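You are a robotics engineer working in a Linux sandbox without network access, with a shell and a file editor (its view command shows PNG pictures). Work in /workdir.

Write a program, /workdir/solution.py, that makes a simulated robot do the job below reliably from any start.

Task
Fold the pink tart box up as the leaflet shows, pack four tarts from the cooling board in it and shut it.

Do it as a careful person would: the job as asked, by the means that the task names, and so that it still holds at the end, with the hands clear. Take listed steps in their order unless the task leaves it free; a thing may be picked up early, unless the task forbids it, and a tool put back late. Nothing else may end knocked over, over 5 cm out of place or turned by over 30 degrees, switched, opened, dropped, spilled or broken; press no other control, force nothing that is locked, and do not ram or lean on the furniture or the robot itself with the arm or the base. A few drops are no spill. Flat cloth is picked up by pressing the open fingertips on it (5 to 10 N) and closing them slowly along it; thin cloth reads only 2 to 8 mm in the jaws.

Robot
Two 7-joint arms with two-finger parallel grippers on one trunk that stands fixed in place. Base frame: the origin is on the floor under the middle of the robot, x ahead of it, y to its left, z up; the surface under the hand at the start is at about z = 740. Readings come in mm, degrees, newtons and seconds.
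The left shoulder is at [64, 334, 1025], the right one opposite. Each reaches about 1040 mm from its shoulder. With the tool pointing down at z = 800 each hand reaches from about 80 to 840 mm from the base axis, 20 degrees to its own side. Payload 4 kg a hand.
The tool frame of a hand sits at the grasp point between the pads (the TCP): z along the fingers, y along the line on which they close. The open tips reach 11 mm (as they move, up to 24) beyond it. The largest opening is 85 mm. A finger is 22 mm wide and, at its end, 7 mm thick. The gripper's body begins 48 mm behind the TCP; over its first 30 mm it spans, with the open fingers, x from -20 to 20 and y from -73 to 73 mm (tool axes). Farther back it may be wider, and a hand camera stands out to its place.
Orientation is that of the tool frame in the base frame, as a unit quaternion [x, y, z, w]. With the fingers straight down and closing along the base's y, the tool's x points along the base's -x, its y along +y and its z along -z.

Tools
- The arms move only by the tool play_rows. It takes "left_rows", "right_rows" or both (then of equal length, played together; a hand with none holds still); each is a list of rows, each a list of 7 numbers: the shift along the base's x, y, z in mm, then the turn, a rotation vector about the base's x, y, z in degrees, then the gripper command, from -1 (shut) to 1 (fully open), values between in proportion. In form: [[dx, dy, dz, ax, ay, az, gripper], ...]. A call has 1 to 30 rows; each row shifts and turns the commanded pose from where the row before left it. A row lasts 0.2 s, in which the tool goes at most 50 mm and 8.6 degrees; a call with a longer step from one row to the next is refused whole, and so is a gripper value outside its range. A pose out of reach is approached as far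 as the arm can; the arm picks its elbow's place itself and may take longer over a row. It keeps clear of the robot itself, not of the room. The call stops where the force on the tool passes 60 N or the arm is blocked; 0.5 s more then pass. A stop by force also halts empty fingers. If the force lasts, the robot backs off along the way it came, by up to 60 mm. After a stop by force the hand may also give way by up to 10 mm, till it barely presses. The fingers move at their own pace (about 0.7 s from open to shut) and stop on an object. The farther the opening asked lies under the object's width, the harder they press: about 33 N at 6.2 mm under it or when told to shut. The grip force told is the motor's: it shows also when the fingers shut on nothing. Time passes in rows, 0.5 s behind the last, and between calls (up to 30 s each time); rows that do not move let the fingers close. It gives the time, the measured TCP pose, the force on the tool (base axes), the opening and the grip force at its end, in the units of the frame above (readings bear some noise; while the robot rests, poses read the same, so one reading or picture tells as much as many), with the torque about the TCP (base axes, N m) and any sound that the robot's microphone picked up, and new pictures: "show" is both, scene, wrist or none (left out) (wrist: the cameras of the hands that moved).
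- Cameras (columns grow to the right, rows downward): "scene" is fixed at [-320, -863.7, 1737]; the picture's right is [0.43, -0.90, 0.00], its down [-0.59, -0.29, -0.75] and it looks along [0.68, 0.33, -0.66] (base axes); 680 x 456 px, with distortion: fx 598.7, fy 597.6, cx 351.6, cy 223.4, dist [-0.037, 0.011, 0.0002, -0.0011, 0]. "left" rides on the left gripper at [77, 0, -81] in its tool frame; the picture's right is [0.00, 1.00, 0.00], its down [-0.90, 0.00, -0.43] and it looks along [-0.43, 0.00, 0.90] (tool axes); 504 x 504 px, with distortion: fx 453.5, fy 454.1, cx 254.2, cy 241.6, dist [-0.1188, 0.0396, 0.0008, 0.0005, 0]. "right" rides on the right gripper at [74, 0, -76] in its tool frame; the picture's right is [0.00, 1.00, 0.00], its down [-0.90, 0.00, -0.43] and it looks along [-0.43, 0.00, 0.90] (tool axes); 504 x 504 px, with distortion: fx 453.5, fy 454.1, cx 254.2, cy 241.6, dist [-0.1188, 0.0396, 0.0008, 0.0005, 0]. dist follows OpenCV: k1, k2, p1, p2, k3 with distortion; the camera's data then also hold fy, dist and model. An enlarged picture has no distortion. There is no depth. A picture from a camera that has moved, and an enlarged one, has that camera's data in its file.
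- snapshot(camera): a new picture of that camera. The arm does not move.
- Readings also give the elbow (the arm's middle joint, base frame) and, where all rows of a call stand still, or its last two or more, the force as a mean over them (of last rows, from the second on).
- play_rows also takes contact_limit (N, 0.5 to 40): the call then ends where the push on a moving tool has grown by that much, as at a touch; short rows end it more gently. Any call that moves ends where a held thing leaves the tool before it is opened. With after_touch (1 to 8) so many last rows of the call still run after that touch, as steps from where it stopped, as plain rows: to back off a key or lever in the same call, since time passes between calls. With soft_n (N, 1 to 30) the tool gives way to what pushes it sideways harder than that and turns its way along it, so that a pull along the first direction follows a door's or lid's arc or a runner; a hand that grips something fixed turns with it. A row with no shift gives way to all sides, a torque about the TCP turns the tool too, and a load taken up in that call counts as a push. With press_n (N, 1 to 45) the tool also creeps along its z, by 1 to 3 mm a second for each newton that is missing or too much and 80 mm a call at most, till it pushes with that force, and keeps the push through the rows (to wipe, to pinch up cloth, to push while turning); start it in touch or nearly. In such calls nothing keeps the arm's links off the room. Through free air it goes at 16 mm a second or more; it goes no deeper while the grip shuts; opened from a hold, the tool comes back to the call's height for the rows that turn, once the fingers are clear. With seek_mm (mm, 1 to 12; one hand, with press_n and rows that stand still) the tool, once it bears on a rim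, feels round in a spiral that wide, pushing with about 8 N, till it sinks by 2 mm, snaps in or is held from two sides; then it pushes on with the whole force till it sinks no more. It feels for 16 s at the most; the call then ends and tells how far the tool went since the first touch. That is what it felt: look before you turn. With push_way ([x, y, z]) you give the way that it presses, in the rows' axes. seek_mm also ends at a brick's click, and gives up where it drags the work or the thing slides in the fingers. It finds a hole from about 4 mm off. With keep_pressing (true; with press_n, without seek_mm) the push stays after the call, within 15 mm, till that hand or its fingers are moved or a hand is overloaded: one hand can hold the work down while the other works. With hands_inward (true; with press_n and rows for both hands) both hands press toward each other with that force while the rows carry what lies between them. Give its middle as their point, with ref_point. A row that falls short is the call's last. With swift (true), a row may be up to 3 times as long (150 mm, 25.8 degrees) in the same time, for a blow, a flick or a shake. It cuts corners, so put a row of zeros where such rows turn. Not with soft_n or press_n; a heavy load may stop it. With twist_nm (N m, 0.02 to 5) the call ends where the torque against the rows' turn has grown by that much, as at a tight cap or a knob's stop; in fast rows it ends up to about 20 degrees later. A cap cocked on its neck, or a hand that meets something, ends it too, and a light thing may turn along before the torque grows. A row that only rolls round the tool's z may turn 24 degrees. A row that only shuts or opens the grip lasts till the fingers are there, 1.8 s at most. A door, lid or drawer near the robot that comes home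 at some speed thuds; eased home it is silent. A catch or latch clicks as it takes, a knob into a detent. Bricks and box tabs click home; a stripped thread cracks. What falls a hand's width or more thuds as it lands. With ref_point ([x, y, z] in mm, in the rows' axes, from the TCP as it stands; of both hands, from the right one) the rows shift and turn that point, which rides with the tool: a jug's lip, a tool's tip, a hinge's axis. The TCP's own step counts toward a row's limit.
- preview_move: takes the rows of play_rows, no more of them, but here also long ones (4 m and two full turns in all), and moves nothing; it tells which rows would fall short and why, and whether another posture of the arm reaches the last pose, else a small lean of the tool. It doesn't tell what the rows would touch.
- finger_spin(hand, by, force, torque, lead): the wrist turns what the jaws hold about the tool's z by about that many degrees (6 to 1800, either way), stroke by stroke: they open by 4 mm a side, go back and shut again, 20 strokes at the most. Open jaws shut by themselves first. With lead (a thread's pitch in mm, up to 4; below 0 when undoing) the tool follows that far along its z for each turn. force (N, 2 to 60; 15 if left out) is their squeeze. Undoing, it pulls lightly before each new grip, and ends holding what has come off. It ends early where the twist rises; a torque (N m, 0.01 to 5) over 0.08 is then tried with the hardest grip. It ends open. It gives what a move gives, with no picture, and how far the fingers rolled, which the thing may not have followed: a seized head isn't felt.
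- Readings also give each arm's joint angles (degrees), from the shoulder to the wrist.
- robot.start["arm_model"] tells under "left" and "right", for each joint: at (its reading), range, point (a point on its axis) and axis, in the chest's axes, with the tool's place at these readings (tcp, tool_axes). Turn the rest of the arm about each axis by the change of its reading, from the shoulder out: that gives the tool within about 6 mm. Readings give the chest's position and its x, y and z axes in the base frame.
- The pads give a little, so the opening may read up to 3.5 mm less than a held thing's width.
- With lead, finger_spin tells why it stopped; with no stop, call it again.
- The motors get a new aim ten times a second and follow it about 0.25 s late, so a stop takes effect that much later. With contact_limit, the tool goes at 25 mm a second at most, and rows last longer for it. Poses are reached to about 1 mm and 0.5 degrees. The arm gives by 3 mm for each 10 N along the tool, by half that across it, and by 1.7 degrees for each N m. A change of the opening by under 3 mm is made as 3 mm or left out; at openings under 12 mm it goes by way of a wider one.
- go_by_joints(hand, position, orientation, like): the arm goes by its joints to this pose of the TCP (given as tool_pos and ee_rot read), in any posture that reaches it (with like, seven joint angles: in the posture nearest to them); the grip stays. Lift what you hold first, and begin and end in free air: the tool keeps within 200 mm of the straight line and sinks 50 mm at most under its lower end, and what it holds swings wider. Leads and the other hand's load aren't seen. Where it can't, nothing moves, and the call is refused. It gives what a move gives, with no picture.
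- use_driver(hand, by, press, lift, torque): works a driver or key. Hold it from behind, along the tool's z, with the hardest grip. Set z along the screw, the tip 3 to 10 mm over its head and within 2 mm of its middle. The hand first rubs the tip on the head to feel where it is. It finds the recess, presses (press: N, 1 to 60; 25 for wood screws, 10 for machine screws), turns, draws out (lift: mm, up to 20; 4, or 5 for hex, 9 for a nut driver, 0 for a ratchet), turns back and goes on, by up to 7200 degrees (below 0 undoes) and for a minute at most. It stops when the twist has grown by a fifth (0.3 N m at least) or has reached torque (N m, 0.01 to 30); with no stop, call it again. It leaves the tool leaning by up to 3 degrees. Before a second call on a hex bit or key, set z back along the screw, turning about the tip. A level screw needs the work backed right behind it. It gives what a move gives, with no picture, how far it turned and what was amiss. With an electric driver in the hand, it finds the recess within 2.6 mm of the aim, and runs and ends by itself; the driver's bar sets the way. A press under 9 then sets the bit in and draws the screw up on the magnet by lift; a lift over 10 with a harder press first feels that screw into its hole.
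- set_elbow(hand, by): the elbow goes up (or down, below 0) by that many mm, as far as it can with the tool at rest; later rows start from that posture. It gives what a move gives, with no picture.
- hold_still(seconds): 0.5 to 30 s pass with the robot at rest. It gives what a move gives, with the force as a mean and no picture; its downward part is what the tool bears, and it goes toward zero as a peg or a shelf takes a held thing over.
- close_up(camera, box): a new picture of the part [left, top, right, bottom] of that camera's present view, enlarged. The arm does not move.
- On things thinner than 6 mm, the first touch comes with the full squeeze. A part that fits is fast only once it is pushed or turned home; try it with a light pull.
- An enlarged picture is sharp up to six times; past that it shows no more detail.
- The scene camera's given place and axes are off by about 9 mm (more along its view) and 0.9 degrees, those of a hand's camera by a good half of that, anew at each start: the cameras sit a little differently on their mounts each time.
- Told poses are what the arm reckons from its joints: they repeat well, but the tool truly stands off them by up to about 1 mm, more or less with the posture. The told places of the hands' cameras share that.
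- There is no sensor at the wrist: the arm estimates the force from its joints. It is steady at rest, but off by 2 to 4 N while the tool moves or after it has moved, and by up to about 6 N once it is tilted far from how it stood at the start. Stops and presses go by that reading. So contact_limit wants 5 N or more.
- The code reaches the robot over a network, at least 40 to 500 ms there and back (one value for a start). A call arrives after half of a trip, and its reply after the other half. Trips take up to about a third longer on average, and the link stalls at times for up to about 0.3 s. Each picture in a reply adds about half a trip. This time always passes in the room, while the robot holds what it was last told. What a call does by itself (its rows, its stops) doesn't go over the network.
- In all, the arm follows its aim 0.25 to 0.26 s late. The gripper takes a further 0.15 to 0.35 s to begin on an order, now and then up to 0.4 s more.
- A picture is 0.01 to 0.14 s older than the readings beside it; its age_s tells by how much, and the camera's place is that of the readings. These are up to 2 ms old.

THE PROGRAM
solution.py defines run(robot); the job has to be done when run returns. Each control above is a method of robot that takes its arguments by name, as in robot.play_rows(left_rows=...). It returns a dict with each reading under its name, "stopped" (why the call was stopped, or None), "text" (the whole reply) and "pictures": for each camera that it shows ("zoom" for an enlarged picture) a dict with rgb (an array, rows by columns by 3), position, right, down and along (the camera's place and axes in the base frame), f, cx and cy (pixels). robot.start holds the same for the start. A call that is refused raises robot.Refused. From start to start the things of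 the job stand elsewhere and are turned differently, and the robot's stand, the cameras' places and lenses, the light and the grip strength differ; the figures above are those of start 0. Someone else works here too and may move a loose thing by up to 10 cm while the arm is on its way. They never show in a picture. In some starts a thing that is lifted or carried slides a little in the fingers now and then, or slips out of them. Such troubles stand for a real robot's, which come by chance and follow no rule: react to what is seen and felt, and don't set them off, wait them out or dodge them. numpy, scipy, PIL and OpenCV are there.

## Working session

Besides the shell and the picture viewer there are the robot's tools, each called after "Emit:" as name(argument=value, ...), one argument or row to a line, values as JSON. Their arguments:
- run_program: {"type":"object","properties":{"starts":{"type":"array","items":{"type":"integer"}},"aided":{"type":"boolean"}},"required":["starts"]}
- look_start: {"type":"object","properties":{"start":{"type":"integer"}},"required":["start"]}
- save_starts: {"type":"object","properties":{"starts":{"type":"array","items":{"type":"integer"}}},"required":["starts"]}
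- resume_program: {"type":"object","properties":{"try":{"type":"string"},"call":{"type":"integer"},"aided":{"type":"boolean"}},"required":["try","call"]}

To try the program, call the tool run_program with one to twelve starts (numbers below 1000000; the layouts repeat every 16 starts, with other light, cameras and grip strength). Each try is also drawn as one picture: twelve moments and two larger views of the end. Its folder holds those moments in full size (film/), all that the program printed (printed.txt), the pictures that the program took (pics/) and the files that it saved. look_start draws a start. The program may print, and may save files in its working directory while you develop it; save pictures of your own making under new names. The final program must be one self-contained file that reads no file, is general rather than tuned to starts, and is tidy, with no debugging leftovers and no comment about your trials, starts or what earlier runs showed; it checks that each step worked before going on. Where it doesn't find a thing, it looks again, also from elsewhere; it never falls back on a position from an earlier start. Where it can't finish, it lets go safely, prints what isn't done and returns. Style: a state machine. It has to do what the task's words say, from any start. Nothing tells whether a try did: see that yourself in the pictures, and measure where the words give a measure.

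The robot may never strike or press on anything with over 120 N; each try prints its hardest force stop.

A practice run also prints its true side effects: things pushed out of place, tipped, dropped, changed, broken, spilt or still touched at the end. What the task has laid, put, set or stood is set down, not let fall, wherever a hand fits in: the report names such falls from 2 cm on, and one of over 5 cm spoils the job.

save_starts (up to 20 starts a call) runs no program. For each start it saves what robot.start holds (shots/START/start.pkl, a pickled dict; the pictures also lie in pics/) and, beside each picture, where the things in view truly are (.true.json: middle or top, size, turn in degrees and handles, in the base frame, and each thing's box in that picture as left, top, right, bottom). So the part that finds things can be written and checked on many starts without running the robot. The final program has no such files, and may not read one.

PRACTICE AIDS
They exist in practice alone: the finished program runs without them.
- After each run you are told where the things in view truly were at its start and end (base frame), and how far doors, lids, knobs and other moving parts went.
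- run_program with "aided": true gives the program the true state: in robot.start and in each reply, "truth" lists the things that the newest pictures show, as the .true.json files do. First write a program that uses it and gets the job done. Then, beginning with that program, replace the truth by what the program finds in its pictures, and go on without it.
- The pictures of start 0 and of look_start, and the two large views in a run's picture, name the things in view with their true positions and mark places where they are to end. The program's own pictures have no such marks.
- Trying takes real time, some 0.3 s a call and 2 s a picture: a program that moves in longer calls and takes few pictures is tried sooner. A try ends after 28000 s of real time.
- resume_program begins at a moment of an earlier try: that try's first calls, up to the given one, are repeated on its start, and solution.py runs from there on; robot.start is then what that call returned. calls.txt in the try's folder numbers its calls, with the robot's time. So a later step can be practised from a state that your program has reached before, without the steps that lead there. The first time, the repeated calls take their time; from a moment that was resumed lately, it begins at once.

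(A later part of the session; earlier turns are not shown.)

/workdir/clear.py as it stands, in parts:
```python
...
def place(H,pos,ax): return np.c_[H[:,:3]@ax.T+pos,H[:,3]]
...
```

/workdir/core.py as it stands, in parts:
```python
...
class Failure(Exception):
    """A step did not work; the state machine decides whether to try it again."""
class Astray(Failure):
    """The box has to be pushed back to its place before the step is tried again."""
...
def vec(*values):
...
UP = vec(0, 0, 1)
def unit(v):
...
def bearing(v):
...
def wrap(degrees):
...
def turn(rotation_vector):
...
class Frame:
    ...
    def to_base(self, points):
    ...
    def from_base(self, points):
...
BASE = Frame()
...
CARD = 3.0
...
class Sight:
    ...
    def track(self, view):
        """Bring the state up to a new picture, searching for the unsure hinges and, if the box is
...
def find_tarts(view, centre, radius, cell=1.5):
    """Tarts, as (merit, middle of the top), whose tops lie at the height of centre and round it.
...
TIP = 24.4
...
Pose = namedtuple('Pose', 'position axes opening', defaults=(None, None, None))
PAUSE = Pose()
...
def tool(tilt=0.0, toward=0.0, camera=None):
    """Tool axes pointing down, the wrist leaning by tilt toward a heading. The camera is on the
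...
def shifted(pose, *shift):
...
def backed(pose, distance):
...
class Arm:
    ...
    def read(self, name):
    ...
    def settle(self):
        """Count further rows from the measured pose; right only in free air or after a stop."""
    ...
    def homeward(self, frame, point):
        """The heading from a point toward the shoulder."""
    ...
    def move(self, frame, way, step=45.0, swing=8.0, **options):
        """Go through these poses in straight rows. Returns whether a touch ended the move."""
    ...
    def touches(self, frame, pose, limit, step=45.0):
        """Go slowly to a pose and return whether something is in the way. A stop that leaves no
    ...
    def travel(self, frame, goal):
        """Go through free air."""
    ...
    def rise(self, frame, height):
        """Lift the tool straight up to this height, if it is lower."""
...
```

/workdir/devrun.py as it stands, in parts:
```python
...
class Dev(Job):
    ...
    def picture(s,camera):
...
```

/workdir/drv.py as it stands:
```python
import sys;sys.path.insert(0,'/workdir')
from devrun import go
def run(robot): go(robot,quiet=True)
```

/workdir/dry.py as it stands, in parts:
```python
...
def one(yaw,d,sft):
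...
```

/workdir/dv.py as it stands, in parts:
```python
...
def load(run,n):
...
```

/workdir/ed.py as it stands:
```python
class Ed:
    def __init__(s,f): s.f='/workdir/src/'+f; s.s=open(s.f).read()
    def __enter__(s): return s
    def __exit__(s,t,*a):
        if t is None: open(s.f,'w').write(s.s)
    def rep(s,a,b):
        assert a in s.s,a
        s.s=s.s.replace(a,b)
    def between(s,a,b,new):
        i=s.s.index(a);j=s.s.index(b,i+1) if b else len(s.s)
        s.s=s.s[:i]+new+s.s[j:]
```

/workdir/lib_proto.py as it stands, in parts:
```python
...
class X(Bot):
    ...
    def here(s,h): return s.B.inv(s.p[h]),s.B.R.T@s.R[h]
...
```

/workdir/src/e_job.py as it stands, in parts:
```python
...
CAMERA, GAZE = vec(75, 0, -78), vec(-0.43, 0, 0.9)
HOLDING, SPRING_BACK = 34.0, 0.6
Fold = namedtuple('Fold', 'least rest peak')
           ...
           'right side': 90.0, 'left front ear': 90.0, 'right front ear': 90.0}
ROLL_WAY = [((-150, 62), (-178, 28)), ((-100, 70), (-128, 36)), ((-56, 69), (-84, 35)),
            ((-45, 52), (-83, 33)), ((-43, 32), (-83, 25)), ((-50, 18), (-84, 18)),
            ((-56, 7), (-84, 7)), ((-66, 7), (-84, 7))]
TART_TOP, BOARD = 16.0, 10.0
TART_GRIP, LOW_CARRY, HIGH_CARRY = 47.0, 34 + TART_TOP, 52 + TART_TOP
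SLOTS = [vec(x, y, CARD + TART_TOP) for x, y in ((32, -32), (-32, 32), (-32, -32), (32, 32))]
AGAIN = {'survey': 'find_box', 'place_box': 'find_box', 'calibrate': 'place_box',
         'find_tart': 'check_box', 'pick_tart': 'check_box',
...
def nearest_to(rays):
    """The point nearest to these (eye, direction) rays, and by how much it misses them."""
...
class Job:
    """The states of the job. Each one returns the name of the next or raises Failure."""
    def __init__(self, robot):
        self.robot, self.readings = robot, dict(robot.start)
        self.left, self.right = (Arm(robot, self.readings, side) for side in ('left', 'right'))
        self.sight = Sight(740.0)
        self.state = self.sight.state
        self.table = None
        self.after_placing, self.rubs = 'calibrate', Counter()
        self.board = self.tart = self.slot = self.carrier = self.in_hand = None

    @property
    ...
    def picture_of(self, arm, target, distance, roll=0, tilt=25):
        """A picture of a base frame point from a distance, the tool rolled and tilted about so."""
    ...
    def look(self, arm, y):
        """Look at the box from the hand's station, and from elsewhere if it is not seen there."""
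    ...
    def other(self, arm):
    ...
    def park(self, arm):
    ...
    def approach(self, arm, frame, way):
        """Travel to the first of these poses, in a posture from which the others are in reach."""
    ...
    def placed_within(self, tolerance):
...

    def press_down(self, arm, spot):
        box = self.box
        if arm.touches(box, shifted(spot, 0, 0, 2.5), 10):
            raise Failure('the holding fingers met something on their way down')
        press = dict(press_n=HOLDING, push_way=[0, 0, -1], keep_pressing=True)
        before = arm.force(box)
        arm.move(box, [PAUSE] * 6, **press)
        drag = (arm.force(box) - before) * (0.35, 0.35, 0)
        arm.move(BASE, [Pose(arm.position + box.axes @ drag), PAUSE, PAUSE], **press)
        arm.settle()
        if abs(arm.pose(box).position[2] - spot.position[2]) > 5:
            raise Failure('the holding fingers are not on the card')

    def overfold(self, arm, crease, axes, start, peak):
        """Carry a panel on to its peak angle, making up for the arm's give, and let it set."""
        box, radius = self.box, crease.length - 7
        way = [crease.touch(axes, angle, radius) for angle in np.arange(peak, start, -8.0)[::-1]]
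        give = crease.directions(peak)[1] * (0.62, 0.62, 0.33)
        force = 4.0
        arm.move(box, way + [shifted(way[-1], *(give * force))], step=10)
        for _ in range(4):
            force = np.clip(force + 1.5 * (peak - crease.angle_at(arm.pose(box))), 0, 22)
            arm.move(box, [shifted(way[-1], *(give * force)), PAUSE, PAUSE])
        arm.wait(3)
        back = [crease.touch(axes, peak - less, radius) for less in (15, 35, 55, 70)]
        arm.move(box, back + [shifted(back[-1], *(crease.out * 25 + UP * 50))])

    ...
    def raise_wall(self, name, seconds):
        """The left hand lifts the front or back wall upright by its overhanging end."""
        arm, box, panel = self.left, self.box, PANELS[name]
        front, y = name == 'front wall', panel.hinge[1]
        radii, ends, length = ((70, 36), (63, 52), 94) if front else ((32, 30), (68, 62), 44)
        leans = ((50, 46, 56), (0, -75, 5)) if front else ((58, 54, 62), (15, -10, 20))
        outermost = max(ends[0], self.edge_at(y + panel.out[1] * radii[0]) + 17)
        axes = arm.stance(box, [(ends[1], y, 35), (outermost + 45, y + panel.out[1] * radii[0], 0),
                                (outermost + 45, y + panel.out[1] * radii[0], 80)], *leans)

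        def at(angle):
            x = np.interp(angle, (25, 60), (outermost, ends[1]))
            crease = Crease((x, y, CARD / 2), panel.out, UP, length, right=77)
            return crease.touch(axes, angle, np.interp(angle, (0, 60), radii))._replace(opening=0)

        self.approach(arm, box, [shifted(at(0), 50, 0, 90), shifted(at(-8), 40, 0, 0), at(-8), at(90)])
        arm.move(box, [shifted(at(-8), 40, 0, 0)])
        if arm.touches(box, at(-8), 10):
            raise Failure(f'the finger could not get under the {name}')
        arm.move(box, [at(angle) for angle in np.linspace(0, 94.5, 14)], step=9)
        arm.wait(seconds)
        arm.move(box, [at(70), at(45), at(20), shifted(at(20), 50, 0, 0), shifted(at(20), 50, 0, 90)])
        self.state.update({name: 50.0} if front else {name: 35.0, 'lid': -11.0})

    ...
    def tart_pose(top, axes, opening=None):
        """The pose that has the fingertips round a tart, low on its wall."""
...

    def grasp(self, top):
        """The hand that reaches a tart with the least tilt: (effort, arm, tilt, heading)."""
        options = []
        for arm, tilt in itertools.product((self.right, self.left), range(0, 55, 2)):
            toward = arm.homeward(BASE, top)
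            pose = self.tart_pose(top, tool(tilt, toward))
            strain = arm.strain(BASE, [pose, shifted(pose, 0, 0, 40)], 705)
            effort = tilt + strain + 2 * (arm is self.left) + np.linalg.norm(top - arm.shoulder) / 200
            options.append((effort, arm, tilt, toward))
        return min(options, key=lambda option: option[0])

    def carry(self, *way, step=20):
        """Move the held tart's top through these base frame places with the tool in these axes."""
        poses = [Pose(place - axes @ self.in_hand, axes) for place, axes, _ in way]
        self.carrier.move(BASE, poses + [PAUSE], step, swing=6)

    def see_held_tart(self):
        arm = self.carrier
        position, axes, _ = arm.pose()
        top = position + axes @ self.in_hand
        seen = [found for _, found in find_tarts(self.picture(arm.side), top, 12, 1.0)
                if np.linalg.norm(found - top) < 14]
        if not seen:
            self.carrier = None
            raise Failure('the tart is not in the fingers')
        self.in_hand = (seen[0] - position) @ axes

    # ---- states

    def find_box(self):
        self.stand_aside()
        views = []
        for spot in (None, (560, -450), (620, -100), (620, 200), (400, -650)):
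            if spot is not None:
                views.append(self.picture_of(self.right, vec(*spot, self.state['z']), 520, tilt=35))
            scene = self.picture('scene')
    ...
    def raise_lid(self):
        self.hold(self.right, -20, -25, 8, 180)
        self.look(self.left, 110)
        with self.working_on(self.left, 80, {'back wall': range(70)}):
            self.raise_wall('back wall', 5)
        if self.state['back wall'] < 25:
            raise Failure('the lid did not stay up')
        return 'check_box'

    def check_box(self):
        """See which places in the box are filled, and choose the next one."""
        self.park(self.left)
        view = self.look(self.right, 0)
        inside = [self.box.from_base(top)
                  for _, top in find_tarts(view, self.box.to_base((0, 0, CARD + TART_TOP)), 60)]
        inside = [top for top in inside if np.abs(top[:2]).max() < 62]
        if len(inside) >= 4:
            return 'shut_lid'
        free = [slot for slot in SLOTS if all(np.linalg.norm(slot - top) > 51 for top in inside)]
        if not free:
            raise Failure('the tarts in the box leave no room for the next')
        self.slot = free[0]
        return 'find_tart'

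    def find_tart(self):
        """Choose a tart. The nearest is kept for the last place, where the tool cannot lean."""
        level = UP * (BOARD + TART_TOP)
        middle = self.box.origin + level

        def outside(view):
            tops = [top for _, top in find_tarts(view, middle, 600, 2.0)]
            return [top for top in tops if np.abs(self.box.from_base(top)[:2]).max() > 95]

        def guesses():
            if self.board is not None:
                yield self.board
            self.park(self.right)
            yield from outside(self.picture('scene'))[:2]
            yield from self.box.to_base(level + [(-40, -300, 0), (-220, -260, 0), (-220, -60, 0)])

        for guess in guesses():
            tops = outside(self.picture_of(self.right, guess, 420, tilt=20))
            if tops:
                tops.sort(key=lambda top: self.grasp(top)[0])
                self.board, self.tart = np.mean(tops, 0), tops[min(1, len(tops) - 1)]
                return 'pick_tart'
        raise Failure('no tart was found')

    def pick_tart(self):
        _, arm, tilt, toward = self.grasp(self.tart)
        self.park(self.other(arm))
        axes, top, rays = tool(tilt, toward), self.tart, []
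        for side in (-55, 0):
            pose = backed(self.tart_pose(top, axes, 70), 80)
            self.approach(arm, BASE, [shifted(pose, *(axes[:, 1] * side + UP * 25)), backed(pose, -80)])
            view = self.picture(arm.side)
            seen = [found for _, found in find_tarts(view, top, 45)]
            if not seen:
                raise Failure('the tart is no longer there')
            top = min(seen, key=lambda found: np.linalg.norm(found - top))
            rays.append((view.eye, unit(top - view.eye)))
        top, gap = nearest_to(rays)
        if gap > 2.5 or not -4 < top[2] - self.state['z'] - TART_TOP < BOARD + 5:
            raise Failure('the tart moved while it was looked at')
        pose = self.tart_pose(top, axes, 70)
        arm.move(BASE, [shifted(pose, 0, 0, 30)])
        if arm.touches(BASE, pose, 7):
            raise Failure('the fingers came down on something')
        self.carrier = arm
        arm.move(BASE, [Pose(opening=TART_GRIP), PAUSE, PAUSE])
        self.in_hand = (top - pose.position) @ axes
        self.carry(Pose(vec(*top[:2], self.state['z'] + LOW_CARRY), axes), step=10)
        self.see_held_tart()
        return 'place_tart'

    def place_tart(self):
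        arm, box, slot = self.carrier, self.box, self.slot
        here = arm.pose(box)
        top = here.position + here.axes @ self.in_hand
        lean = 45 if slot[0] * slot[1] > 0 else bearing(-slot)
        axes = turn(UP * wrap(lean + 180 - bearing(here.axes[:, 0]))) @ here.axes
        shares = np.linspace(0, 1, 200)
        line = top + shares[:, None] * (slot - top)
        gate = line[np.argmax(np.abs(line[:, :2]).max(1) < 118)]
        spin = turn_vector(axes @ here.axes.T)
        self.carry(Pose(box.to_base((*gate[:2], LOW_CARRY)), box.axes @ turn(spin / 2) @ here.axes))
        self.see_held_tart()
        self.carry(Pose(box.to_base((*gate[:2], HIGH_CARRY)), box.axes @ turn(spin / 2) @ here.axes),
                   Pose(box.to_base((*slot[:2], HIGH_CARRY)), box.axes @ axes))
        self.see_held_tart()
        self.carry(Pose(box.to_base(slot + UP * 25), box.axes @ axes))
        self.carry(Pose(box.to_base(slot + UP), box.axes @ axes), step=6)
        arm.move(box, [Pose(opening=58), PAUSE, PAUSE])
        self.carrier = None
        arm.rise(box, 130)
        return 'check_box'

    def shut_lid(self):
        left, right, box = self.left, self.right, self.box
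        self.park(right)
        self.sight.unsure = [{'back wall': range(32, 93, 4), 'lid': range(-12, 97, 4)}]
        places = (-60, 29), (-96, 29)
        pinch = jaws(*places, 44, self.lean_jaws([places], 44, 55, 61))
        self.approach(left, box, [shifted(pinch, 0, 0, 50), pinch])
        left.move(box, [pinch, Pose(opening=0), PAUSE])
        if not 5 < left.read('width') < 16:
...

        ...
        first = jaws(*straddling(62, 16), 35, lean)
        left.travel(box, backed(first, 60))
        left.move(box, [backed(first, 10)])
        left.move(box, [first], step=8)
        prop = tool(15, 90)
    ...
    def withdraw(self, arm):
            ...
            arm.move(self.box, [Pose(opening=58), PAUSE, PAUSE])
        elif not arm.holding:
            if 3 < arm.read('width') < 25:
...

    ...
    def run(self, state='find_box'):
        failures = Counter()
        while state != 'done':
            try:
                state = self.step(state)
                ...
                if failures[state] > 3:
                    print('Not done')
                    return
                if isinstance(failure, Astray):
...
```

```bash
cd /workdir && cat > solution.py <<'E'
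import cv2,numpy as np
def run(robot):
    ims=[robot.snapshot(camera=c)['pictures'][c]['rgb'][...,::-1] for c in('left','right')]
    cv2.imwrite('/workdir/v/s.png',np.hstack([cv2.resize(i,None,fx=1.6,fy=1.6) for i in ims]))
    for t in robot.start.get('truth',[]):
        if 'wall' in t['name']: print({k:t[k] for k in t if k in('name','centre','now')})
E
python lg.py 056_start2 229 240 | grep -v "snap\|lift_elbow" | cut -c1-150;python lg.py 056_start14 170 200 | grep tuck | cut -c1-150;python lg.py 056_start15 228 262 | grep tuck | cut -c1-150
```

```text
229 tuck_inner_wall:1334<roll_front L3 tip[10.4,-167.6,48.4] F[0.7,0.2,-2.0] w44.0 |box[0.3,-1.0] -0.2
230 tuck_inner_wall:1335<roll_front L18 tip[8.6,-67.6,48.5] F[-2.7,-3.6,0.6] w43.1 |box[0.3,-1.0] -0.2 FW91 WT66 IW11 LS84 LFE99 RS85 RFE102
231 tuck_inner_wall:1337<roll_front L6 tip[7.9,-65.5,39.3] F[-1.0,-3.2,9.1] w43.1 |box[0.3,-1.0] -0.2 WT69 IW41 LS87 LFE98 RS87 RFE98
232 tuck_inner_wall:1337<roll_front L4 tip[9.5,-67.3,24.9] F[-2.5,-1.3,1.7] w33.5 |box[0.3,-1.0] -0.2 WT97 IW38 LS90 LFE92 RS90 RFE92
233 tuck_inner_wall:1337<roll_front L4 tip[9.5,-70.2,15.3] F[-1.9,0.1,-1.6] w27.6 |box[0.3,-1.0] -0.2 WT98 IW53 LFE91 RFE91 STOP stopped in row 4 (lef
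234 tuck_inner_wall:1337<roll_front L3 tip[9.5,-73.5,15.5] F[-0.2,1.3,0.8] w22.3 |box[0.3,-1.0] -0.2 FW89 WT94 IW65 LFE90 RFE90
235 tuck_inner_wall:1338<roll_front L4 tip[9.5,-79.4,16.4] F[-1.2,-2.5,6.9] w9.3 |box[0.3,-1.0] -0.2 FW90 WT71 IW109 LS88
236 tuck_inner_wall:1341<roll_front L6 tip[9.1,-78.9,16.2] F[-0.6,-1.7,4.2] w11.2 |box[0.3,-1.0] -0.2 WT70
237 tuck_inner_wall:1341<roll_front L5 tip[9.5,-78.1,16.3] F[-3.1,2.3,1.1] w13.6 |box[0.3,-1.0] -0.2 FW89 WT68 IW106
238 tuck_inner_wall:1341<roll_front L6 tip[9.2,-78.8,16.1] F[-1.7,2.6,2.6] w11.2 |box[0.3,-1.0] -0.2 FW90 WT70 IW107
239 tuck_inner_wall:1341<roll_front L5 tip[9.4,-79.6,15.7] F[-1.4,1.9,3.0] w9.3 |box[0.3,-1.0] -0.2 WT71 IW109
240 tuck_inner_wall:1342<roll_front L5 tip[30.8,-79.5,85.0] F[0.5,1.4,-2.6] w35.3 |box[-0.7,-1.0] -0.2 WT74 IW105
192 tuck_inner_wall:1334<roll_front L3 tip[10.5,-168.1,48.2] F[0.5,-0.3,-0.2] w43.9 |box[-0.4,0.5] -0.2
193 tuck_inner_wall:1335<roll_front L18 tip[9.4,-68.1,50.4] F[-0.0,-2.2,3.4] w43.2 |box[-0.4,0.5] -0.2 FW91 WT61 IW12 LS86 LFE94 RS85 RFE96
194 tuck_inner_wall:1337<roll_front L6 tip[9.6,-65.1,40.4] F[2.3,0.4,2.3] w41.6 |box[-0.4,0.5] -0.2 WT94 IW8 LS91 LFE90 RS91 RFE90 STOP stopped in row
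195 tuck_inner_wall:1337<roll_front L5 tip[9.3,-66.9,26.9] F[-0.1,-0.3,6.9] w33.1 |box[-0.4,0.5] -0.2 WT99 IW33
196 tuck_inner_wall:1337<roll_front L4 tip[9.3,-69.3,14.7] F[1.4,1.6,4.8] w28.3 |box[-0.4,0.5] -0.2 WT98 IW52
197 tuck_inner_wall:1337<roll_front L3 tip[9.8,-73.3,14.2] F[-0.1,1.6,3.1] w21.2 |box[-0.4,0.5] -0.2 FW89 WT88 IW74
198 tuck_inner_wall:1338<roll_front L4 tip[9.8,-78.9,15.3] F[1.4,-0.1,5.2] w9.2 |box[-0.4,0.5] -0.2 FW90 WT72 IW108
199 tuck_inner_wall:1341<roll_front L6 tip[9.5,-78.6,15.5] F[2.0,-1.3,5.1] w11.2 |box[-0.4,0.5] -0.2 WT70
200 tuck_inner_wall:1341<roll_front L5 tip[9.6,-77.9,15.5] F[0.0,1.3,2.9] w13.3 |box[-0.4,0.5] -0.2 FW89 WT68 IW106 RS90
241 tuck_inner_wall:1334<roll_front L3 tip[10.5,-168.0,47.9] F[-1.2,-0.7,2.5] w44.4 |box[-1.6,0.3] 0.1
242 tuck_inner_wall:1335<roll_front L18 tip[10.4,-66.9,46.2] F[-1.7,-3.2,0.4] w42.0 |box[-1.6,0.3] 0.1 FW87 IW45 LS86 LFE89 RFE89
243 tuck_inner_wall:1337<roll_front L6 tip[10.0,-64.0,34.9] F[-2.8,-3.4,2.5] w40.8 |box[-1.6,0.3] 0.1 FW88 WT65 IW51 LS87 LFE91 RFE90
244 tuck_inner_wall:1337<roll_front L4 tip[10.5,-67.1,23.5] F[-2.3,-2.1,3.0] w34.8 |box[-1.6,0.3] 0.1 FW87 WT79 IW61 LS88 LFE90 RFE89
245 tuck_inner_wall:1337<roll_front L4 tip[10.1,-70.0,12.2] F[-4.2,-0.5,3.9] w27.6 |box[-1.6,0.3] 0.1 FW88 WT87 IW68 LS89 RFE90
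246 tuck_inner_wall:1337<roll_front L3 tip[11.2,-73.2,11.0] F[-3.1,2.7,0.8] w20.8 |box[-1.6,0.3] 0.1 WT83 IW82
247 tuck_inner_wall:1338<roll_front L4 tip[10.8,-78.4,11.9] F[-0.5,-0.1,0.8] w9.2 |box[-1.6,0.3] 0.1 FW90 WT71 IW109
248 tuck_inner_wall:1341<roll_front L6 tip[10.6,-77.6,12.2] F[0.0,-1.6,-3.8] w11.6 |box[-1.6,0.3] 0.1 WT69 IW108
249 tuck_inner_wall:1341<roll_front L5 tip[10.5,-76.7,12.8] F[-0.3,2.9,-3.5] w14.4 |box[-1.6,0.3] 0.1 FW89 WT67 IW106
250 tuck_inner_wall:1341<roll_front L6 tip[10.4,-78.0,12.8] F[-0.8,2.1,-1.2] w11.2 |box[-1.6,0.3] 0.1 FW90 WT70 IW107
251 tuck_inner_wall:1341<roll_front L5 tip[10.3,-78.9,12.9] F[-1.9,1.5,-0.8] w9.2 |box[-2.6,0.3] 0.1 WT71 IW109
252 tuck_inner_wall:1342<roll_front L5 tip[30.4,-78.6,83.8] F[-2.4,-1.1,1.0] w35.2 |box[-2.6,0.3] 0.1 WT77 IW102
255 tuck_inner_wall:1347<roll_front L1 tip[-9.3,-77.7,52.9] F[-3.5,-0.3,2.8] w0.0 |box[-2.6,-0.7] 0.1 FW89 WT81 IW98 !heard: click,click
256 tuck_inner_wall:1348<roll_front L10 tip[-9.2,-77.7,51.8] F[-0.1,-1.3,13.7] w0.0 |box[-2.6,-0.7] 0.1
257 rise:798<tuck_inner_wall L2 tip[-9.0,-78.1,82.7] F[-3.4,-0.8,-0.5] w0.0 |box[-2.6,-0.7] 0.1
```

Emit:
resume_program(
  try="056_start15",
  call=203,
  aided=false,
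)

```text
start 15: the program ran to its end; ended at 488 s after 2 calls; force stops 0; side effects: tart box is still touched; tart box front is still touched; tart box inner is still touched; picture: runs/060_start15/film.png
truly, at the start (base frame, mm): pink tart box middle [663.0, 34.0, 741.0], turned -178.0 degrees; tart middle [734.0, 330.0, 759.0], turned 117.0 degrees; pink tart box inside top [663.0, 32.0, 743.0], turned -178.0 degrees; tart middle [570.0, 358.0, 759.0], turned -169.0 degrees; tart middle [815.0, 316.0, 759.0], turned 80.0 degrees; tart middle [652.0, 344.0, 759.0], turned 154.0 degrees; pink tart box right back ear middle [569.0, -73.0, 741.0], turned to 0.0 degrees (shut 90.0, open 0.0); spindle cap middle [450.0, 590.0, 748.0], turned 0.0 degrees; pink tart box right side middle [565.0, 30.0, 741.0], turned to 0.0 degrees (shut 90.0, open 0.0); juice strainer middle [370.0, 585.0, 753.0], turned 0.0 degrees; pink tart box right lid wing middle [583.0, -174.0, 741.0], turned to 0.0 degrees (shut 90.0, open 0.0); pink tart box right front ear middle [560.0, 135.0, 741.0], turned to -0.0 degrees (shut 90.0, open 0.0); cooling board middle [692.0, 337.0, 745.0], turned 80.0 degrees; press spindle middle [370.0, 700.0, 782.0], turned 0.0 degrees; pink tart box back wall middle [667.0, -69.0, 741.0], turned to -0.0 degrees (shut 90.0, open 0.0); spindle holder middle [370.0, 700.0, 762.0], turned 0.0 degrees
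truly, at the end (base frame, mm): pink tart box middle [540.0, 32.0, 741.0], turned 180.0 degrees; tart middle [734.0, 330.0, 759.0], turned 117.0 degrees; pink tart box inside top [540.0, 30.0, 743.0], turned 180.0 degrees; tart middle [570.0, 358.0, 759.0], turned -169.0 degrees; tart middle [815.0, 316.0, 759.0], turned 80.0 degrees; tart middle [652.0, 344.0, 759.0], turned 154.0 degrees; pink tart box wall top middle [540.0, 109.0, 784.0], turned to 98.4 degrees (shut 90.0, open 0.0); pink tart box inner wall middle [540.0, 97.0, 764.0], turned to 55.9 degrees (shut 90.0, open 0.0); pink tart box front wall middle [540.0, 113.0, 763.0], turned to 90.6 degrees (shut 90.0, open 0.0); pink tart box right back ear middle [488.0, -45.0, 762.0], turned to 92.6 degrees (shut 90.0, open 0.0); pink tart box back wall middle [540.0, -72.0, 741.0], turned to 0.3 degrees (shut 90.0, open 0.0); pink tart box left back ear middle [592.0, -45.0, 762.0], turned to 93.3 degrees (shut 90.0, open 0.0); pink tart box right side middle [464.0, 32.0, 763.0], turned to 90.7 degrees (shut 90.0, open 0.0); pink tart box left side middle [616.0, 31.0, 763.0], turned to 90.7 degrees (shut 90.0, open 0.0); pink tart box lid middle [539.0, -170.0, 742.0], turned to -0.3 degrees (shut 90.0, open 0.0); pink tart box right lid wing middle [451.0, -172.0, 741.0], turned to -0.0 degrees (shut 90.0, open 0.0)
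truly, parts that move: pink tart box right back ear turns from 90 (shut) to 0 (open) degrees: 0 at the start, -68 to 159.6 on the way, 92.6 at the end; pink tart box right side turns from 90 (shut) to 0 (open) degrees: 0 at the start, 0 to 157.8 on the way, 90.7 at the end; pink tart box right lid wing turns from 90 (shut) to 0 (open) degrees: 0 at the start, 0 to 0 on the way, -0 at the end; pink tart box right front ear turns from 90 (shut) to 0 (open) degrees: -0 at the start, -68.1 to 147 on the way, 90.6 at the end; pink tart box back wall turns from 90 (shut) to 0 (open) degrees: -0 at the start, -0 to 0.4 on the way, 0.3 at the end; pink tart box lid turns from 90 (shut) to 0 (open) degrees: 0 at the start, -0.3 to 0 on the way, -0.3 at the end; pink tart box front wall turns from 90 (shut) to 0 (open) degrees: -0 at the start, -0 to 91.1 on the way, 90.6 at the end; pink tart box wall top turns from 90 (shut) to 0 (open) degrees: 0 at the start, 0 to 98.6 on the way, 98.4 at the end
```

View /workdir/v/s.png

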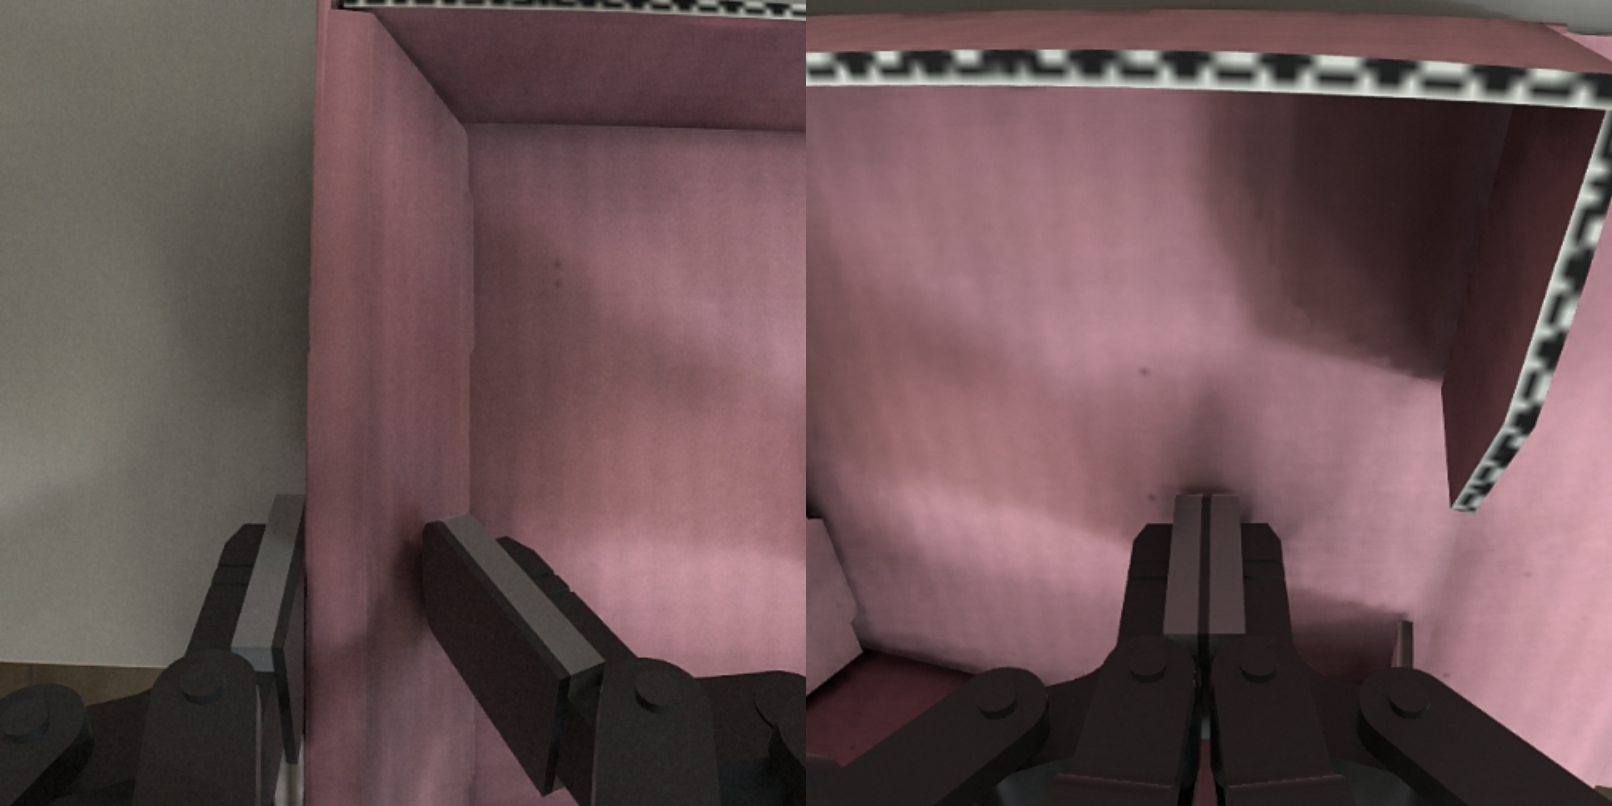

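```bash
cd /workdir && python - <<'E'
import glob,pickle
from dv import *
for f in sorted(glob.glob('runs/056*/state_*.pkl')+glob.glob('runs/053*/state_*.pkl')):
    d=pickle.load(open(f,'rb'));r=d['readings']
    if d['carrier']: c=d['carrier'];print(f[5:17],c,r[c+'_width'],r[c+'_finger_force'],np.round(d['in_hand'],1),end=' | ')
d=pickle.load(open('runs/056_start2/state_0441.pkl','rb'));r=d['readings'];print('\nempty',r['left_width'],r['left_finger_force']);print([k for k in r])
E
```

```text
053_start0/s right 48.1 0.7 [-1.1  2.2 11.4] | 053_start0/s right 48.1 1.6 [-1.3  2.  12. ] | 053_start0/s right 47.6 1.5 [-2.2  2.  12.4] | 053_start0/s right 46.0 2.2 [ 0.3  2.8 11.3] | 056_start14/ right 46.0 2.3 [ 0.4  1.5 10.9] | 056_start14/ right 48.0 1.6 [-0.5  0.9 11.7] | 056_start14/ right 46.8 1.7 [-1.6  1.6 12.6] | 056_start14/ right 46.0 2.2 [ 0.3  1.8 10.4] | 056_start15/ left 48.0 1.0 [ 0.1 -0.6 10.4] | 056_start15/ left 47.6 1.6 [-1.7 -0.8 10.4] | 056_start15/ left 48.0 1.0 [-0.6 -0.2 10.9] | 056_start15/ left 48.0 1.2 [ 0.9  0.5 10.4] | 056_start2/s left 48.0 1.6 [ 0.5  2.1 10.4] | 056_start2/s left 47.1 1.6 [-0.2  2.3 10.5] | 056_start2/s left 47.7 1.1 [-0.3  1.8 11.1] | 056_start2/s left 47.7 1.6 [ 0.   2.9 10.4] | 
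empty 46.8 0.1
['stopped', 'text', 'clock', 'left_tool_pos', 'left_ee_rot', 'left_force', 'left_torque', 'left_width', 'left_finger_force', 'left_joint angles', 'left_elbow', 'right_tool_pos', 'right_ee_rot', 'right_force', 'right_torque', 'right_width', 'right_finger_force', 'right_joint angles', 'right_elbow', 'chest position', 'chest axes', 'truth', 'arm_model', 'left hand out of reach, approached as far as the arm can', "left joints allow a turn about the tool's z of", "right joints allow a turn about the tool's z of", 'stopped in row 18 (right hand)', 'stopped in row 4 (right hand)', 'right hand out of reach, approached as far as the arm can', 'left_mean force', 'right_mean force', 'right_still pressing with', 'left_still pressing with', 'stopped in row 1 (left hand)', 'stopped in row 4 (left hand)', 'heard']
```

```bash
cd /workdir
python - <<'E'
from ed import Ed
with Ed('e_job.py') as e:
    e.rep("""ROLL_WAY = [((-150, 62), (-178, 28)), ((-100, 70), (-128, 36)), ((-56, 69), (-84, 35)),
            ((-45, 52), (-83, 33)), ((-43, 32), (-83, 25)), ((-50, 18), (-84, 18)),
            ((-56, 7), (-84, 7)), ((-66, 7), (-84, 7))]""",
"""ROLL_WAY = [((-150, 62), (-178, 28)), ((-100, 73), (-128, 36)), ((-53, 75), (-84, 35)),
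            ((-41, 56), (-83, 33)), ((-42, 34), (-83, 25)), ((-53, 19), (-84, 18)),
            ((-60, 10), (-84, 10)), ((-66, 7), (-84, 7))]""")
    e.rep("TART_TOP, BOARD = 16.0, 10.0\nTART_GRIP, LOW_CARRY, HIGH_CARRY = 47.0,","TART_TOP, TART_RADIUS, BOARD = 16.0, 26.0, 10.0\nTART_GRIP, LOW_CARRY, HIGH_CARRY = 45.5,")
    e.rep("((70, 36), (63, 52), 94)","((82, 36), (63, 52), 94)")
    e.between("    def press_down(self, arm, spot):","    def overfold(","""    def press_down(self, arm, spot):
        \"\"\"Press on a spot and ease the sideways drag. An arm that is far stretched and gives too
        much presses less.\"\"\"
        box = self.box
        if arm.touches(box, shifted(spot, 0, 0, 2.5), 10):
            raise Failure('the holding fingers met something on their way down')
        before = arm.force(box)
        for force in HOLDING_FORCES:
            press = dict(press_n=force, push_way=[0, 0, -1], keep_pressing=True)
            try:
                arm.move(box, [PAUSE] * 6, **press)
                drag = (arm.force(box) - before) * (0.35, 0.35, 0)
                arm.move(BASE, [Pose(arm.position + box.axes @ drag), PAUSE, PAUSE], **press)
                break
            except Failure as failure:
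                if 'blocked' not in str(failure) or force == HOLDING_FORCES[-1]:
                    raise
        arm.settle()
        if abs(arm.pose(box).position[2] - spot.position[2]) > 5:
            raise Failure('the holding fingers are not on the card')

""")
    e.rep("HOLDING, SPRING_BACK = 34.0, 0.6","HOLDING_FORCES, SPRING_BACK = (34, 28, 23), 0.6")
    e.rep("""        left.travel(box, backed(first, 60))
        left.move(box, [backed(first, 10)])
""","""        beside = [backed(Pose(vec(x, -78, z), first.axes, 24), TIP) for x, z in ((112, 105), (108, 165))]
        left.move(box, beside + [backed(first, 60), PAUSE], step=25, swing=5)
        left.move(box, [backed(first, 10)])
""")
    e.between("    def grasp(self, top):","    def carry(","""    def finger_room(self, top, axes):
        \"\"\"How far the open fingers round a tart stay from the box's walls and the other tarts.\"\"\"
        fingers = top + np.outer((-38, 38), axes[:, 1])
        walls = np.abs((np.abs(self.box.from_base(fingers)[:, :2]) - (76, 79)).max(1)) - CARD
        others = [np.linalg.norm((fingers - other)[:, :2], axis=1) - TART_RADIUS for other in self.tarts
                  if np.linalg.norm((other - top)[:2]) > TART_RADIUS]
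        return np.min([walls, *others])

    def grasp(self, top):
        \"\"\"The hand that reaches a tart with the least tilt and with room for its fingers, as
        (effort, arm, tool axes).\"\"\"
        options = []
        for arm, aside in itertools.product((self.right, self.left), range(-75, 91, 15)):
            toward = arm.homeward(BASE, top) + aside
            effort = (2 * (arm is self.left) + np.linalg.norm(top - arm.shoulder) / 200 + abs(aside) / 10
                      + 4 * max(13 - self.finger_room(top, tool(0, toward)), 0))
            for tilt in range(0, 55, 2):
                pose = self.tart_pose(top, tool(tilt, toward))
                strain = arm.strain(BASE, [pose, shifted(pose, 0, 0, 40)], 705)
                options.append((effort + tilt + strain, arm, pose.axes))
                if strain == 0:
                    break
        return min(options, key=lambda option: option[0])

    def sight_tart(self, arm, top):
        \"\"\"The ray from the hand's camera to the tart that is nearest to this place.\"\"\"
        view = self.picture(arm.side)
        seen = [found for _, found in find_tarts(view, top, 45)]
        if not seen:
            raise Failure('the tart is no longer there')
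        return view.eye, min(seen, key=lambda found: np.linalg.norm(found - top))

""")
    e.between("    def see_held_tart(self):","    # ---- states","""    def see_held_tart(self):
        \"\"\"Check that the tart is held and see where it sits. Returns the view.\"\"\"
        arm = self.carrier
        if arm.read('finger_force') < 0.6:
            self.carrier = None
            raise Failure('the tart is not in the fingers')
        view, (position, axes, _) = self.picture(arm.side), arm.pose()
        top = position + axes @ self.in_hand
        for _, found in find_tarts(view, top, 12, 1.0):
            if np.linalg.norm(found - top) < 14:
                self.in_hand = (found - position) @ axes
        return view

""")
    e.between("    def check_box(self):","    def find_tart(","""    def check_box(self):
        \"\"\"See which places in the box are filled, and choose the next one. A tart that lies across
        two places is moved first.\"\"\"
        self.park(self.left)
        view = self.look(self.right, 0)
        if not self.placed_within(35):
            raise Astray('the box has left its place at the edge')
        self.tarts = [top for _, top in find_tarts(view, self.box.to_base((0, 0, CARD + TART_TOP)), 60)]
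        inside = [top for top in map(self.box.from_base, self.tarts) if np.abs(top[:2]).max() < 66]
        inside.sort(key=lambda top: min(np.linalg.norm(slot - top) for slot in SLOTS))

        def free_of(tops):
            return [slot for slot in SLOTS if all(np.linalg.norm(slot - top) > 52 for top in tops)]

        piled = any(np.linalg.norm(a - b) < 47 for a, b in itertools.combinations(inside, 2))
        if not piled and len(inside) >= 4:
            return 'shut_lid'
        if not piled and len(inside) + len(free_of(inside)) >= 4:
            self.slot = free_of(inside)[0]
            return 'find_tart'
        stray = inside.pop()
        self.tart = self.box.to_base(stray)
        self.slot = min(free_of(inside) or SLOTS, key=lambda slot: np.linalg.norm(slot - stray))
        return 'pick_tart'

""")
    e.rep(".max() > 95]",".max() > 90]")
    e.rep("""            tops = outside(self.picture_of(self.right, guess, 420, tilt=20))
            if tops:
                tops.sort(key=lambda top: self.grasp(top)[0])
""","""            self.tarts = outside(self.picture_of(self.right, guess, 420, tilt=20))
            if self.tarts:
                tops = sorted(self.tarts, key=lambda top: self.grasp(top)[0])
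""")
    e.between("    def pick_tart(self):","        self.carrier = arm\n","""    def pick_tart(self):
        \"\"\"Fix the tart's place from two views and check it in a third before gripping it.\"\"\"
        top, rays = self.tart, []
        _, arm, axes = self.grasp(top)
        opening = 70 if self.finger_room(top, axes) > 12 else 61
        self.park(self.other(arm))
        for side in (-55, 0):
            pose = backed(self.tart_pose(top, axes, opening), 80)
            self.approach(arm, BASE, [shifted(pose, *(axes[:, 1] * side + UP * 25)), backed(pose, -80)])
            eye, top = self.sight_tart(arm, top)
            rays.append((eye, unit(top - eye)))
        top, gap = nearest_to(rays)
        if gap > 2.5 or not -4 < top[2] - self.state['z'] - TART_TOP < BOARD + 13:
            raise Failure('the tart moved while it was looked at')
        pose = self.tart_pose(top, axes, opening)
        arm.move(BASE, [shifted(pose, 0, 0, 30), PAUSE])
        if np.linalg.norm(self.sight_tart(arm, top)[1] - top) > 6:
            raise Failure('the tart moved while the hand came down')
        if arm.touches(BASE, pose, 6):
            raise Failure('the fingers came down on something')
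""")
    e.rep("""        self.carry(Pose(box.to_base((*gate[:2], LOW_CARRY)), box.axes @ turn(spin / 2) @ here.axes))
        self.see_held_tart()
        self.carry(Pose(box.to_base((*gate[:2], HIGH_CARRY)), box.axes @ turn(spin / 2) @ here.axes),
                   Pose(box.to_base((*slot[:2], HIGH_CARRY)), box.axes @ axes))
        self.see_held_tart()
""","""        self.carry(Pose(box.to_base((*gate[:2], LOW_CARRY)), box.axes @ turn(spin / 2) @ here.axes))
        self.see_held_tart()
        self.carry(Pose(box.to_base((*gate[:2], HIGH_CARRY)), box.axes @ turn(spin / 2) @ here.axes),
                   Pose(box.to_base((*slot[:2], HIGH_CARRY)), box.axes @ axes))
        self.see_held_tart()
""")
    e.rep("self.board = self.tart = self.slot = self.carrier = self.in_hand = None","self.board = self.tart = self.slot = self.carrier = self.in_hand = None\n        self.tarts = []")
    e.rep("""        left, right, box = self.left, self.right, self.box
        self.park(right)
        self.sight.unsure = [""","""        left, right = self.left, self.right
        if self.sight.unsure:
            self.look(right, 0)
            if not self.placed_within(35):
                raise Astray('the box has left its place at the edge')
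        box = self.box
        self.park(right)
        self.sight.unsure = [""")
    e.rep("range(32, 93, 4), 'lid'","range(12, 93, 4), 'lid'")
    e.rep("""                    print('Not done')
""","""                    print('Not done:', ', '.join(list(GOALS.values())[reached:]))
""")
    e.rep("""        failures = Counter()
        while state != 'done':
""","""        failures, reached = Counter(), 0
        while state != 'done':
            if state in GOALS:
                reached = list(GOALS).index(state)
""")
    e.rep("AGAIN = {","""GOALS = {'fold_right_side': 'folding up the sides', 'fold_back_ears': 'folding in the ears',
         'roll_front': 'latching the front wall', 'fold_back_wall': 'raising the back wall',
         'fold_lid': "folding the lid's wings and flap", 'check_box': 'packing four tarts',
         'shut_lid': 'shutting the lid'}
AGAIN = {""")
E
sed -i "s/ w{r\[h+\"_width\"\]} / w{r[h+\"_width\"]}g{r[h+\"_finger_force\"]} /" devrun.py; python dry.py v | tail -22
python - <<'E'
from dv import *
import time
d=pickle.load(open('runs/056_start2/state_0423.pkl','rb'))
class F: start=d['readings']
j=Job(F);j.state.update(d['state']);B=j.box
j.tarts=[B.to_base(p) for p in((32,-33,19),(-33,30,19),(-61,-266,26),(-310,-258,26),(-5,-5,19),(0,-115,16))]
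for t in j.tarts:
    t0=time.time();e,a,ax=j.grasp(t);print(B.from_base(t),'%.1f'%e,a.side,'tilt %.0f'%np.degrees(np.arccos(-ax[2,2])),'close along %.0f'%bearing(ax[:,1]@B.axes),'room %.0f'%j.finger_room(t,ax),'%.2fs'%(time.time()-t0))
E
```

```text
diag
   fold_back_ears/swing_ear:right back ear r span 280..585 hands 15 column 639 j6 57 card 119
   fold_front_ears/swing_ear:right front ear r span 395..616 hands 19 column 605 j6 71 card 122
   roll_front/tuck_inner_wall l span 414..701 hands 21 column 353 j6 66 card 33
   fold_back_wall/raise_wall:back wall l span 448..605 hands 93 column 136 j6 51 card 54
   fold_right_wing/lift_from_below:right wing l span 440..645 hands 20 column 164 j6 38 card 61
   raise_lid/raise_wall:back wall l span 448..605 hands 93 column 136 j6 51 card 54
square
   fold_left_side/lift_by_edge:left side r span 606..715 hands 48 column 653 j6 89 card 162
   roll_front/raise_wall:front wall l span 261..363 hands 96 column 486 j6 51 card 69
   roll_front/working_on l span 261..408 hands 34 column 428 j6 51 card 57
   roll_front/tuck_inner_wall l span 262..403 hands 21 column 505 j6 57 card 33
   fold_right_wing/lift_from_below:right wing l span 502..532 hands 19 column 191 j6 53 card 67
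   shut_lid l span 259..399 hands 33 column 458 j6 62 card 999
[ 32. -33.  19.] 6.4 left tilt 0 close along 44 room 14 0.02s
[-33.  30.  19.] 5.3 left tilt 0 close along 57 room 14 0.01s
[ -61. -266.   26.] 5.0 left tilt 0 close along 86 room 101 0.07s
[-310. -258.   26.] 24.2 left tilt 18 close along 87 room 225 0.13s
[-5. -5. 19.] 5.1 left tilt 0 close along 58 room 22 0.01s
[  -0. -115.   16.] 5.2 right tilt 0 close along 150 room 14 0.01s
```

```bash
cd /workdir && python - <<'E'
from dv import *
import re,time
for run in('056_start2','056_start14','056_start15','053_start0'):
    ns=[int(l.split()[0]) for l in open(f'runs/{run}/log.txt') if 'see_held_tart' in l and 'place_tart' in l]
    for n in ns:
        s,v,t,d=load(run,n);B=s.box;out=[]
        for dx,dy in((0,0),(-25,20),(-60,-50)):
            s,v,t,d=load(run,n);s.state['x'],s.state['y'],_=B.to_base((dx,dy,0));t0=time.time()
            ok=s.track(v);out.append('%.2f %s %.1f'%(s.share,np.round(B.from_base(s.box.origin)[:2],0),wrap(s.box.yaw-B.yaw)))
        print(run,n,v.camera,' | '.join(out))
E
```

```text
056_start2 383 left 0.24 [0. 0.] 0.0 | 0.14 [-25.  20.] 0.0 | 0.14 [-60. -50.] 0.0
056_start2 385 left 0.85 [-0.  2.] 0.1 | 0.49 [ 1. -1.] 0.0 | 0.45 [ 0. 15.] 0.1
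056_start2 410 left 0.40 [0. 0.] 0.0 | 0.00 [-25.  20.] 0.0 | 0.02 [-60. -50.] 0.0
056_start2 412 left 0.84 [ 2. -1.] 0.0 | 0.11 [-25.  20.] 0.0 | 0.04 [-60. -50.] 0.0
056_start2 460 left 0.35 [0. 0.] 0.0 | 0.12 [-25.  20.] 0.0 | 0.09 [-60. -50.] 0.0
056_start2 462 left 0.95 [ 1. -2.] 0.0 | 0.54 [2. 2.] 0.1 | 0.00 [-60. -50.] 0.0
056_start2 486 left 0.60 [1. 1.] -0.4 | 0.07 [-25.  20.] 0.0 | 0.10 [-60. -50.] 0.0
056_start2 488 left 0.76 [2. 1.] -0.0 | 0.72 [2. 1.] -0.0 | 0.07 [-60. -50.] 0.0
056_start14 357 right 0.47 [0. 2.] -1.2 | 0.14 [-25.  20.] 0.0 | 0.10 [-60. -50.] 0.0
056_start14 359 right 0.96 [-1.  1.] 0.1 | 0.31 [-25.  20.] 0.0 | 0.92 [-1. 19.] 0.1
056_start14 380 right 0.10 [0. 0.] 0.0 | 0.00 [-25.  20.] 0.0 | 0.03 [-60. -50.] 0.0
056_start14 382 right 0.76 [-0.  0.] 0.1 | 0.68 [-0.  0.] 0.1 | 0.08 [-60. -50.] 0.0
056_start14 404 right 0.23 [0. 0.] 0.0 | 0.01 [-25.  20.] 0.0 | 0.15 [-60. -50.] 0.0
056_start14 406 right 0.94 [-0.  0.] 0.0 | 0.90 [-0.  0.] 0.0 | 0.02 [-60. -50.] 0.0
056_start14 427 right 0.43 [-0.  1.] 0.1 | 0.13 [-25.  20.] 0.0 | 0.16 [-60. -50.] 0.0
056_start14 429 right 0.57 [-0.  0.] -0.0 | 0.39 [-25.  20.] 0.0 | 0.09 [-60. -50.] 0.0
056_start15 395 left 0.33 [0. 0.] 0.0 | 0.15 [-25.  20.] 0.0 | 0.12 [-60. -50.] 0.0
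056_start15 397 left 0.89 [-4. -2.] 0.0 | 0.84 [-4. -2.] 0.0 | 0.49 [-3. 17.] 0.1
056_start15 421 left 0.35 [0. 0.] 0.0 | 0.00 [-25.  20.] 0.0 | 0.04 [-60. -50.] 0.0
056_start15 423 left 0.81 [ 1. -2.] 0.0 | 0.75 [ 1. -2.] 0.0 | 0.07 [-60. -50.] 0.0
056_start15 450 left 0.30 [0. 0.] 0.0 | 0.03 [-25.  20.] 0.0 | 0.06 [-60. -50.] 0.0
056_start15 452 left 0.88 [-1.  1.] 0.1 | 0.82 [-1.  1.] 0.1 | 0.03 [-60. -50.] 0.0
056_start15 476 left 0.67 [1. 2.] -0.4 | 0.07 [-25.  20.] 0.0 | 0.06 [-60. -50.] 0.0
056_start15 478 left 0.70 [0. 3.] -0.0 | 0.32 [-25.  20.] 0.0 | 0.10 [-60. -50.] 0.0
053_start0 325 right 0.07 [0. 0.] 0.0 | 0.22 [-25.  20.] 0.0 | 0.12 [-60. -50.] 0.0
053_start0 327 right 0.60 [-1. -0.] -0.0 | 0.28 [-25.  20.] 0.0 | 0.28 [-60. -50.] 0.0
053_start0 348 right 0.10 [0. 0.] 0.0 | 0.00 [-25.  20.] 0.0 | 0.04 [-60. -50.] 0.0
053_start0 350 right 0.76 [0. 0.] 0.2 | 0.34 [-25.  20.] 0.0 | 0.09 [-60. -50.] 0.0
053_start0 371 right 0.50 [ 1. -1.] -1.1 | 0.01 [-25.  20.] 0.0 | 0.10 [-60. -50.] 0.0
053_start0 373 right 0.91 [-0.  0.] 0.1 | 0.85 [-0.  0.] 0.1 | 0.02 [-60. -50.] 0.0
053_start0 394 right 0.51 [-1.  1.] 0.2 | 0.17 [-25.  20.] 0.0 | 0.18 [-60. -50.] 0.0
053_start0 396 right 0.88 [-0.  1.] 0.0 | 0.82 [-0.  1.] -0.0 | 0.16 [-60. -50.] 0.0
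```

```bash
cd /workdir && python - <<'E'
from ed import Ed
with Ed('e_job.py') as e:
    e.between("    def carry(self","    def see_held_tart(","""    def holding_at(self, top, axes):
        \"\"\"The pose that has the held tart's top at this base frame place.\"\"\"
        return Pose(top - axes @ self.in_hand, axes)

    def carry(self, *way, step=20):
        \"\"\"Move the held tart's top through these base frame places with the tool in these axes.\"\"\"
        self.carrier.move(BASE, [self.holding_at(top, axes) for top, axes, _ in way] + [PAUSE], step, swing=6)

    def set_down(self, top, axes):
        arm = self.carrier
        self.carry(Pose(top + UP, axes), step=6)
        self.carrier = None
        arm.move(BASE, [Pose(opening=58), PAUSE, PAUSE])
        arm.rise(self.box, 130)

    def put_back(self):
        \"\"\"Return the held tart to where it was taken from.\"\"\"
        (position, axes, _), (source, source_axes, _) = self.carrier.pose(), self.source
        top, high = position + axes @ self.in_hand, self.state['z'] + HIGH_CARRY
        self.carry(Pose(vec(*top[:2], high), axes), Pose(vec(*source[:2], high), source_axes))
        self.set_down(source, source_axes)

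""")
    e.rep(''' sits. Returns the view."""''',''' sits."""''')
    e.rep("""                self.in_hand = (found - position) @ axes
        return view
""","""                self.in_hand = (found - position) @ axes
""")
    e.rep("""        self.carrier = arm
        arm.move(BASE, [Pose(opening=TART_GRIP), PAUSE, PAUSE])
        self.in_hand = (top - pose.position) @ axes
""","""        self.carrier, self.source, self.in_hand = arm, Pose(top, axes), (top - pose.position) @ axes
        arm.move(BASE, [Pose(opening=TART_GRIP), PAUSE, PAUSE])
""")
    e.between("        self.carry(Pose(box.to_base(slot + UP * 25)","        return 'check_box'","""        if arm.touches(BASE, self.holding_at(box.to_base(slot + UP * 25), box.axes @ axes), 6):
            raise Failure('the tart met something on its way into the box')
        self.set_down(box.to_base(slot), box.axes @ axes)
""")
    e.between("            self.carrier = None\n            position, axes, _ = arm.pose(self.box)","        elif not arm.holding:","            self.put_back()\n")
    e.rep("self.carrier = self.in_hand = None","self.carrier = self.source = self.in_hand = None")
E
python -c "import dv" && cp drv.py solution.py
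```

```text
(no output)
```

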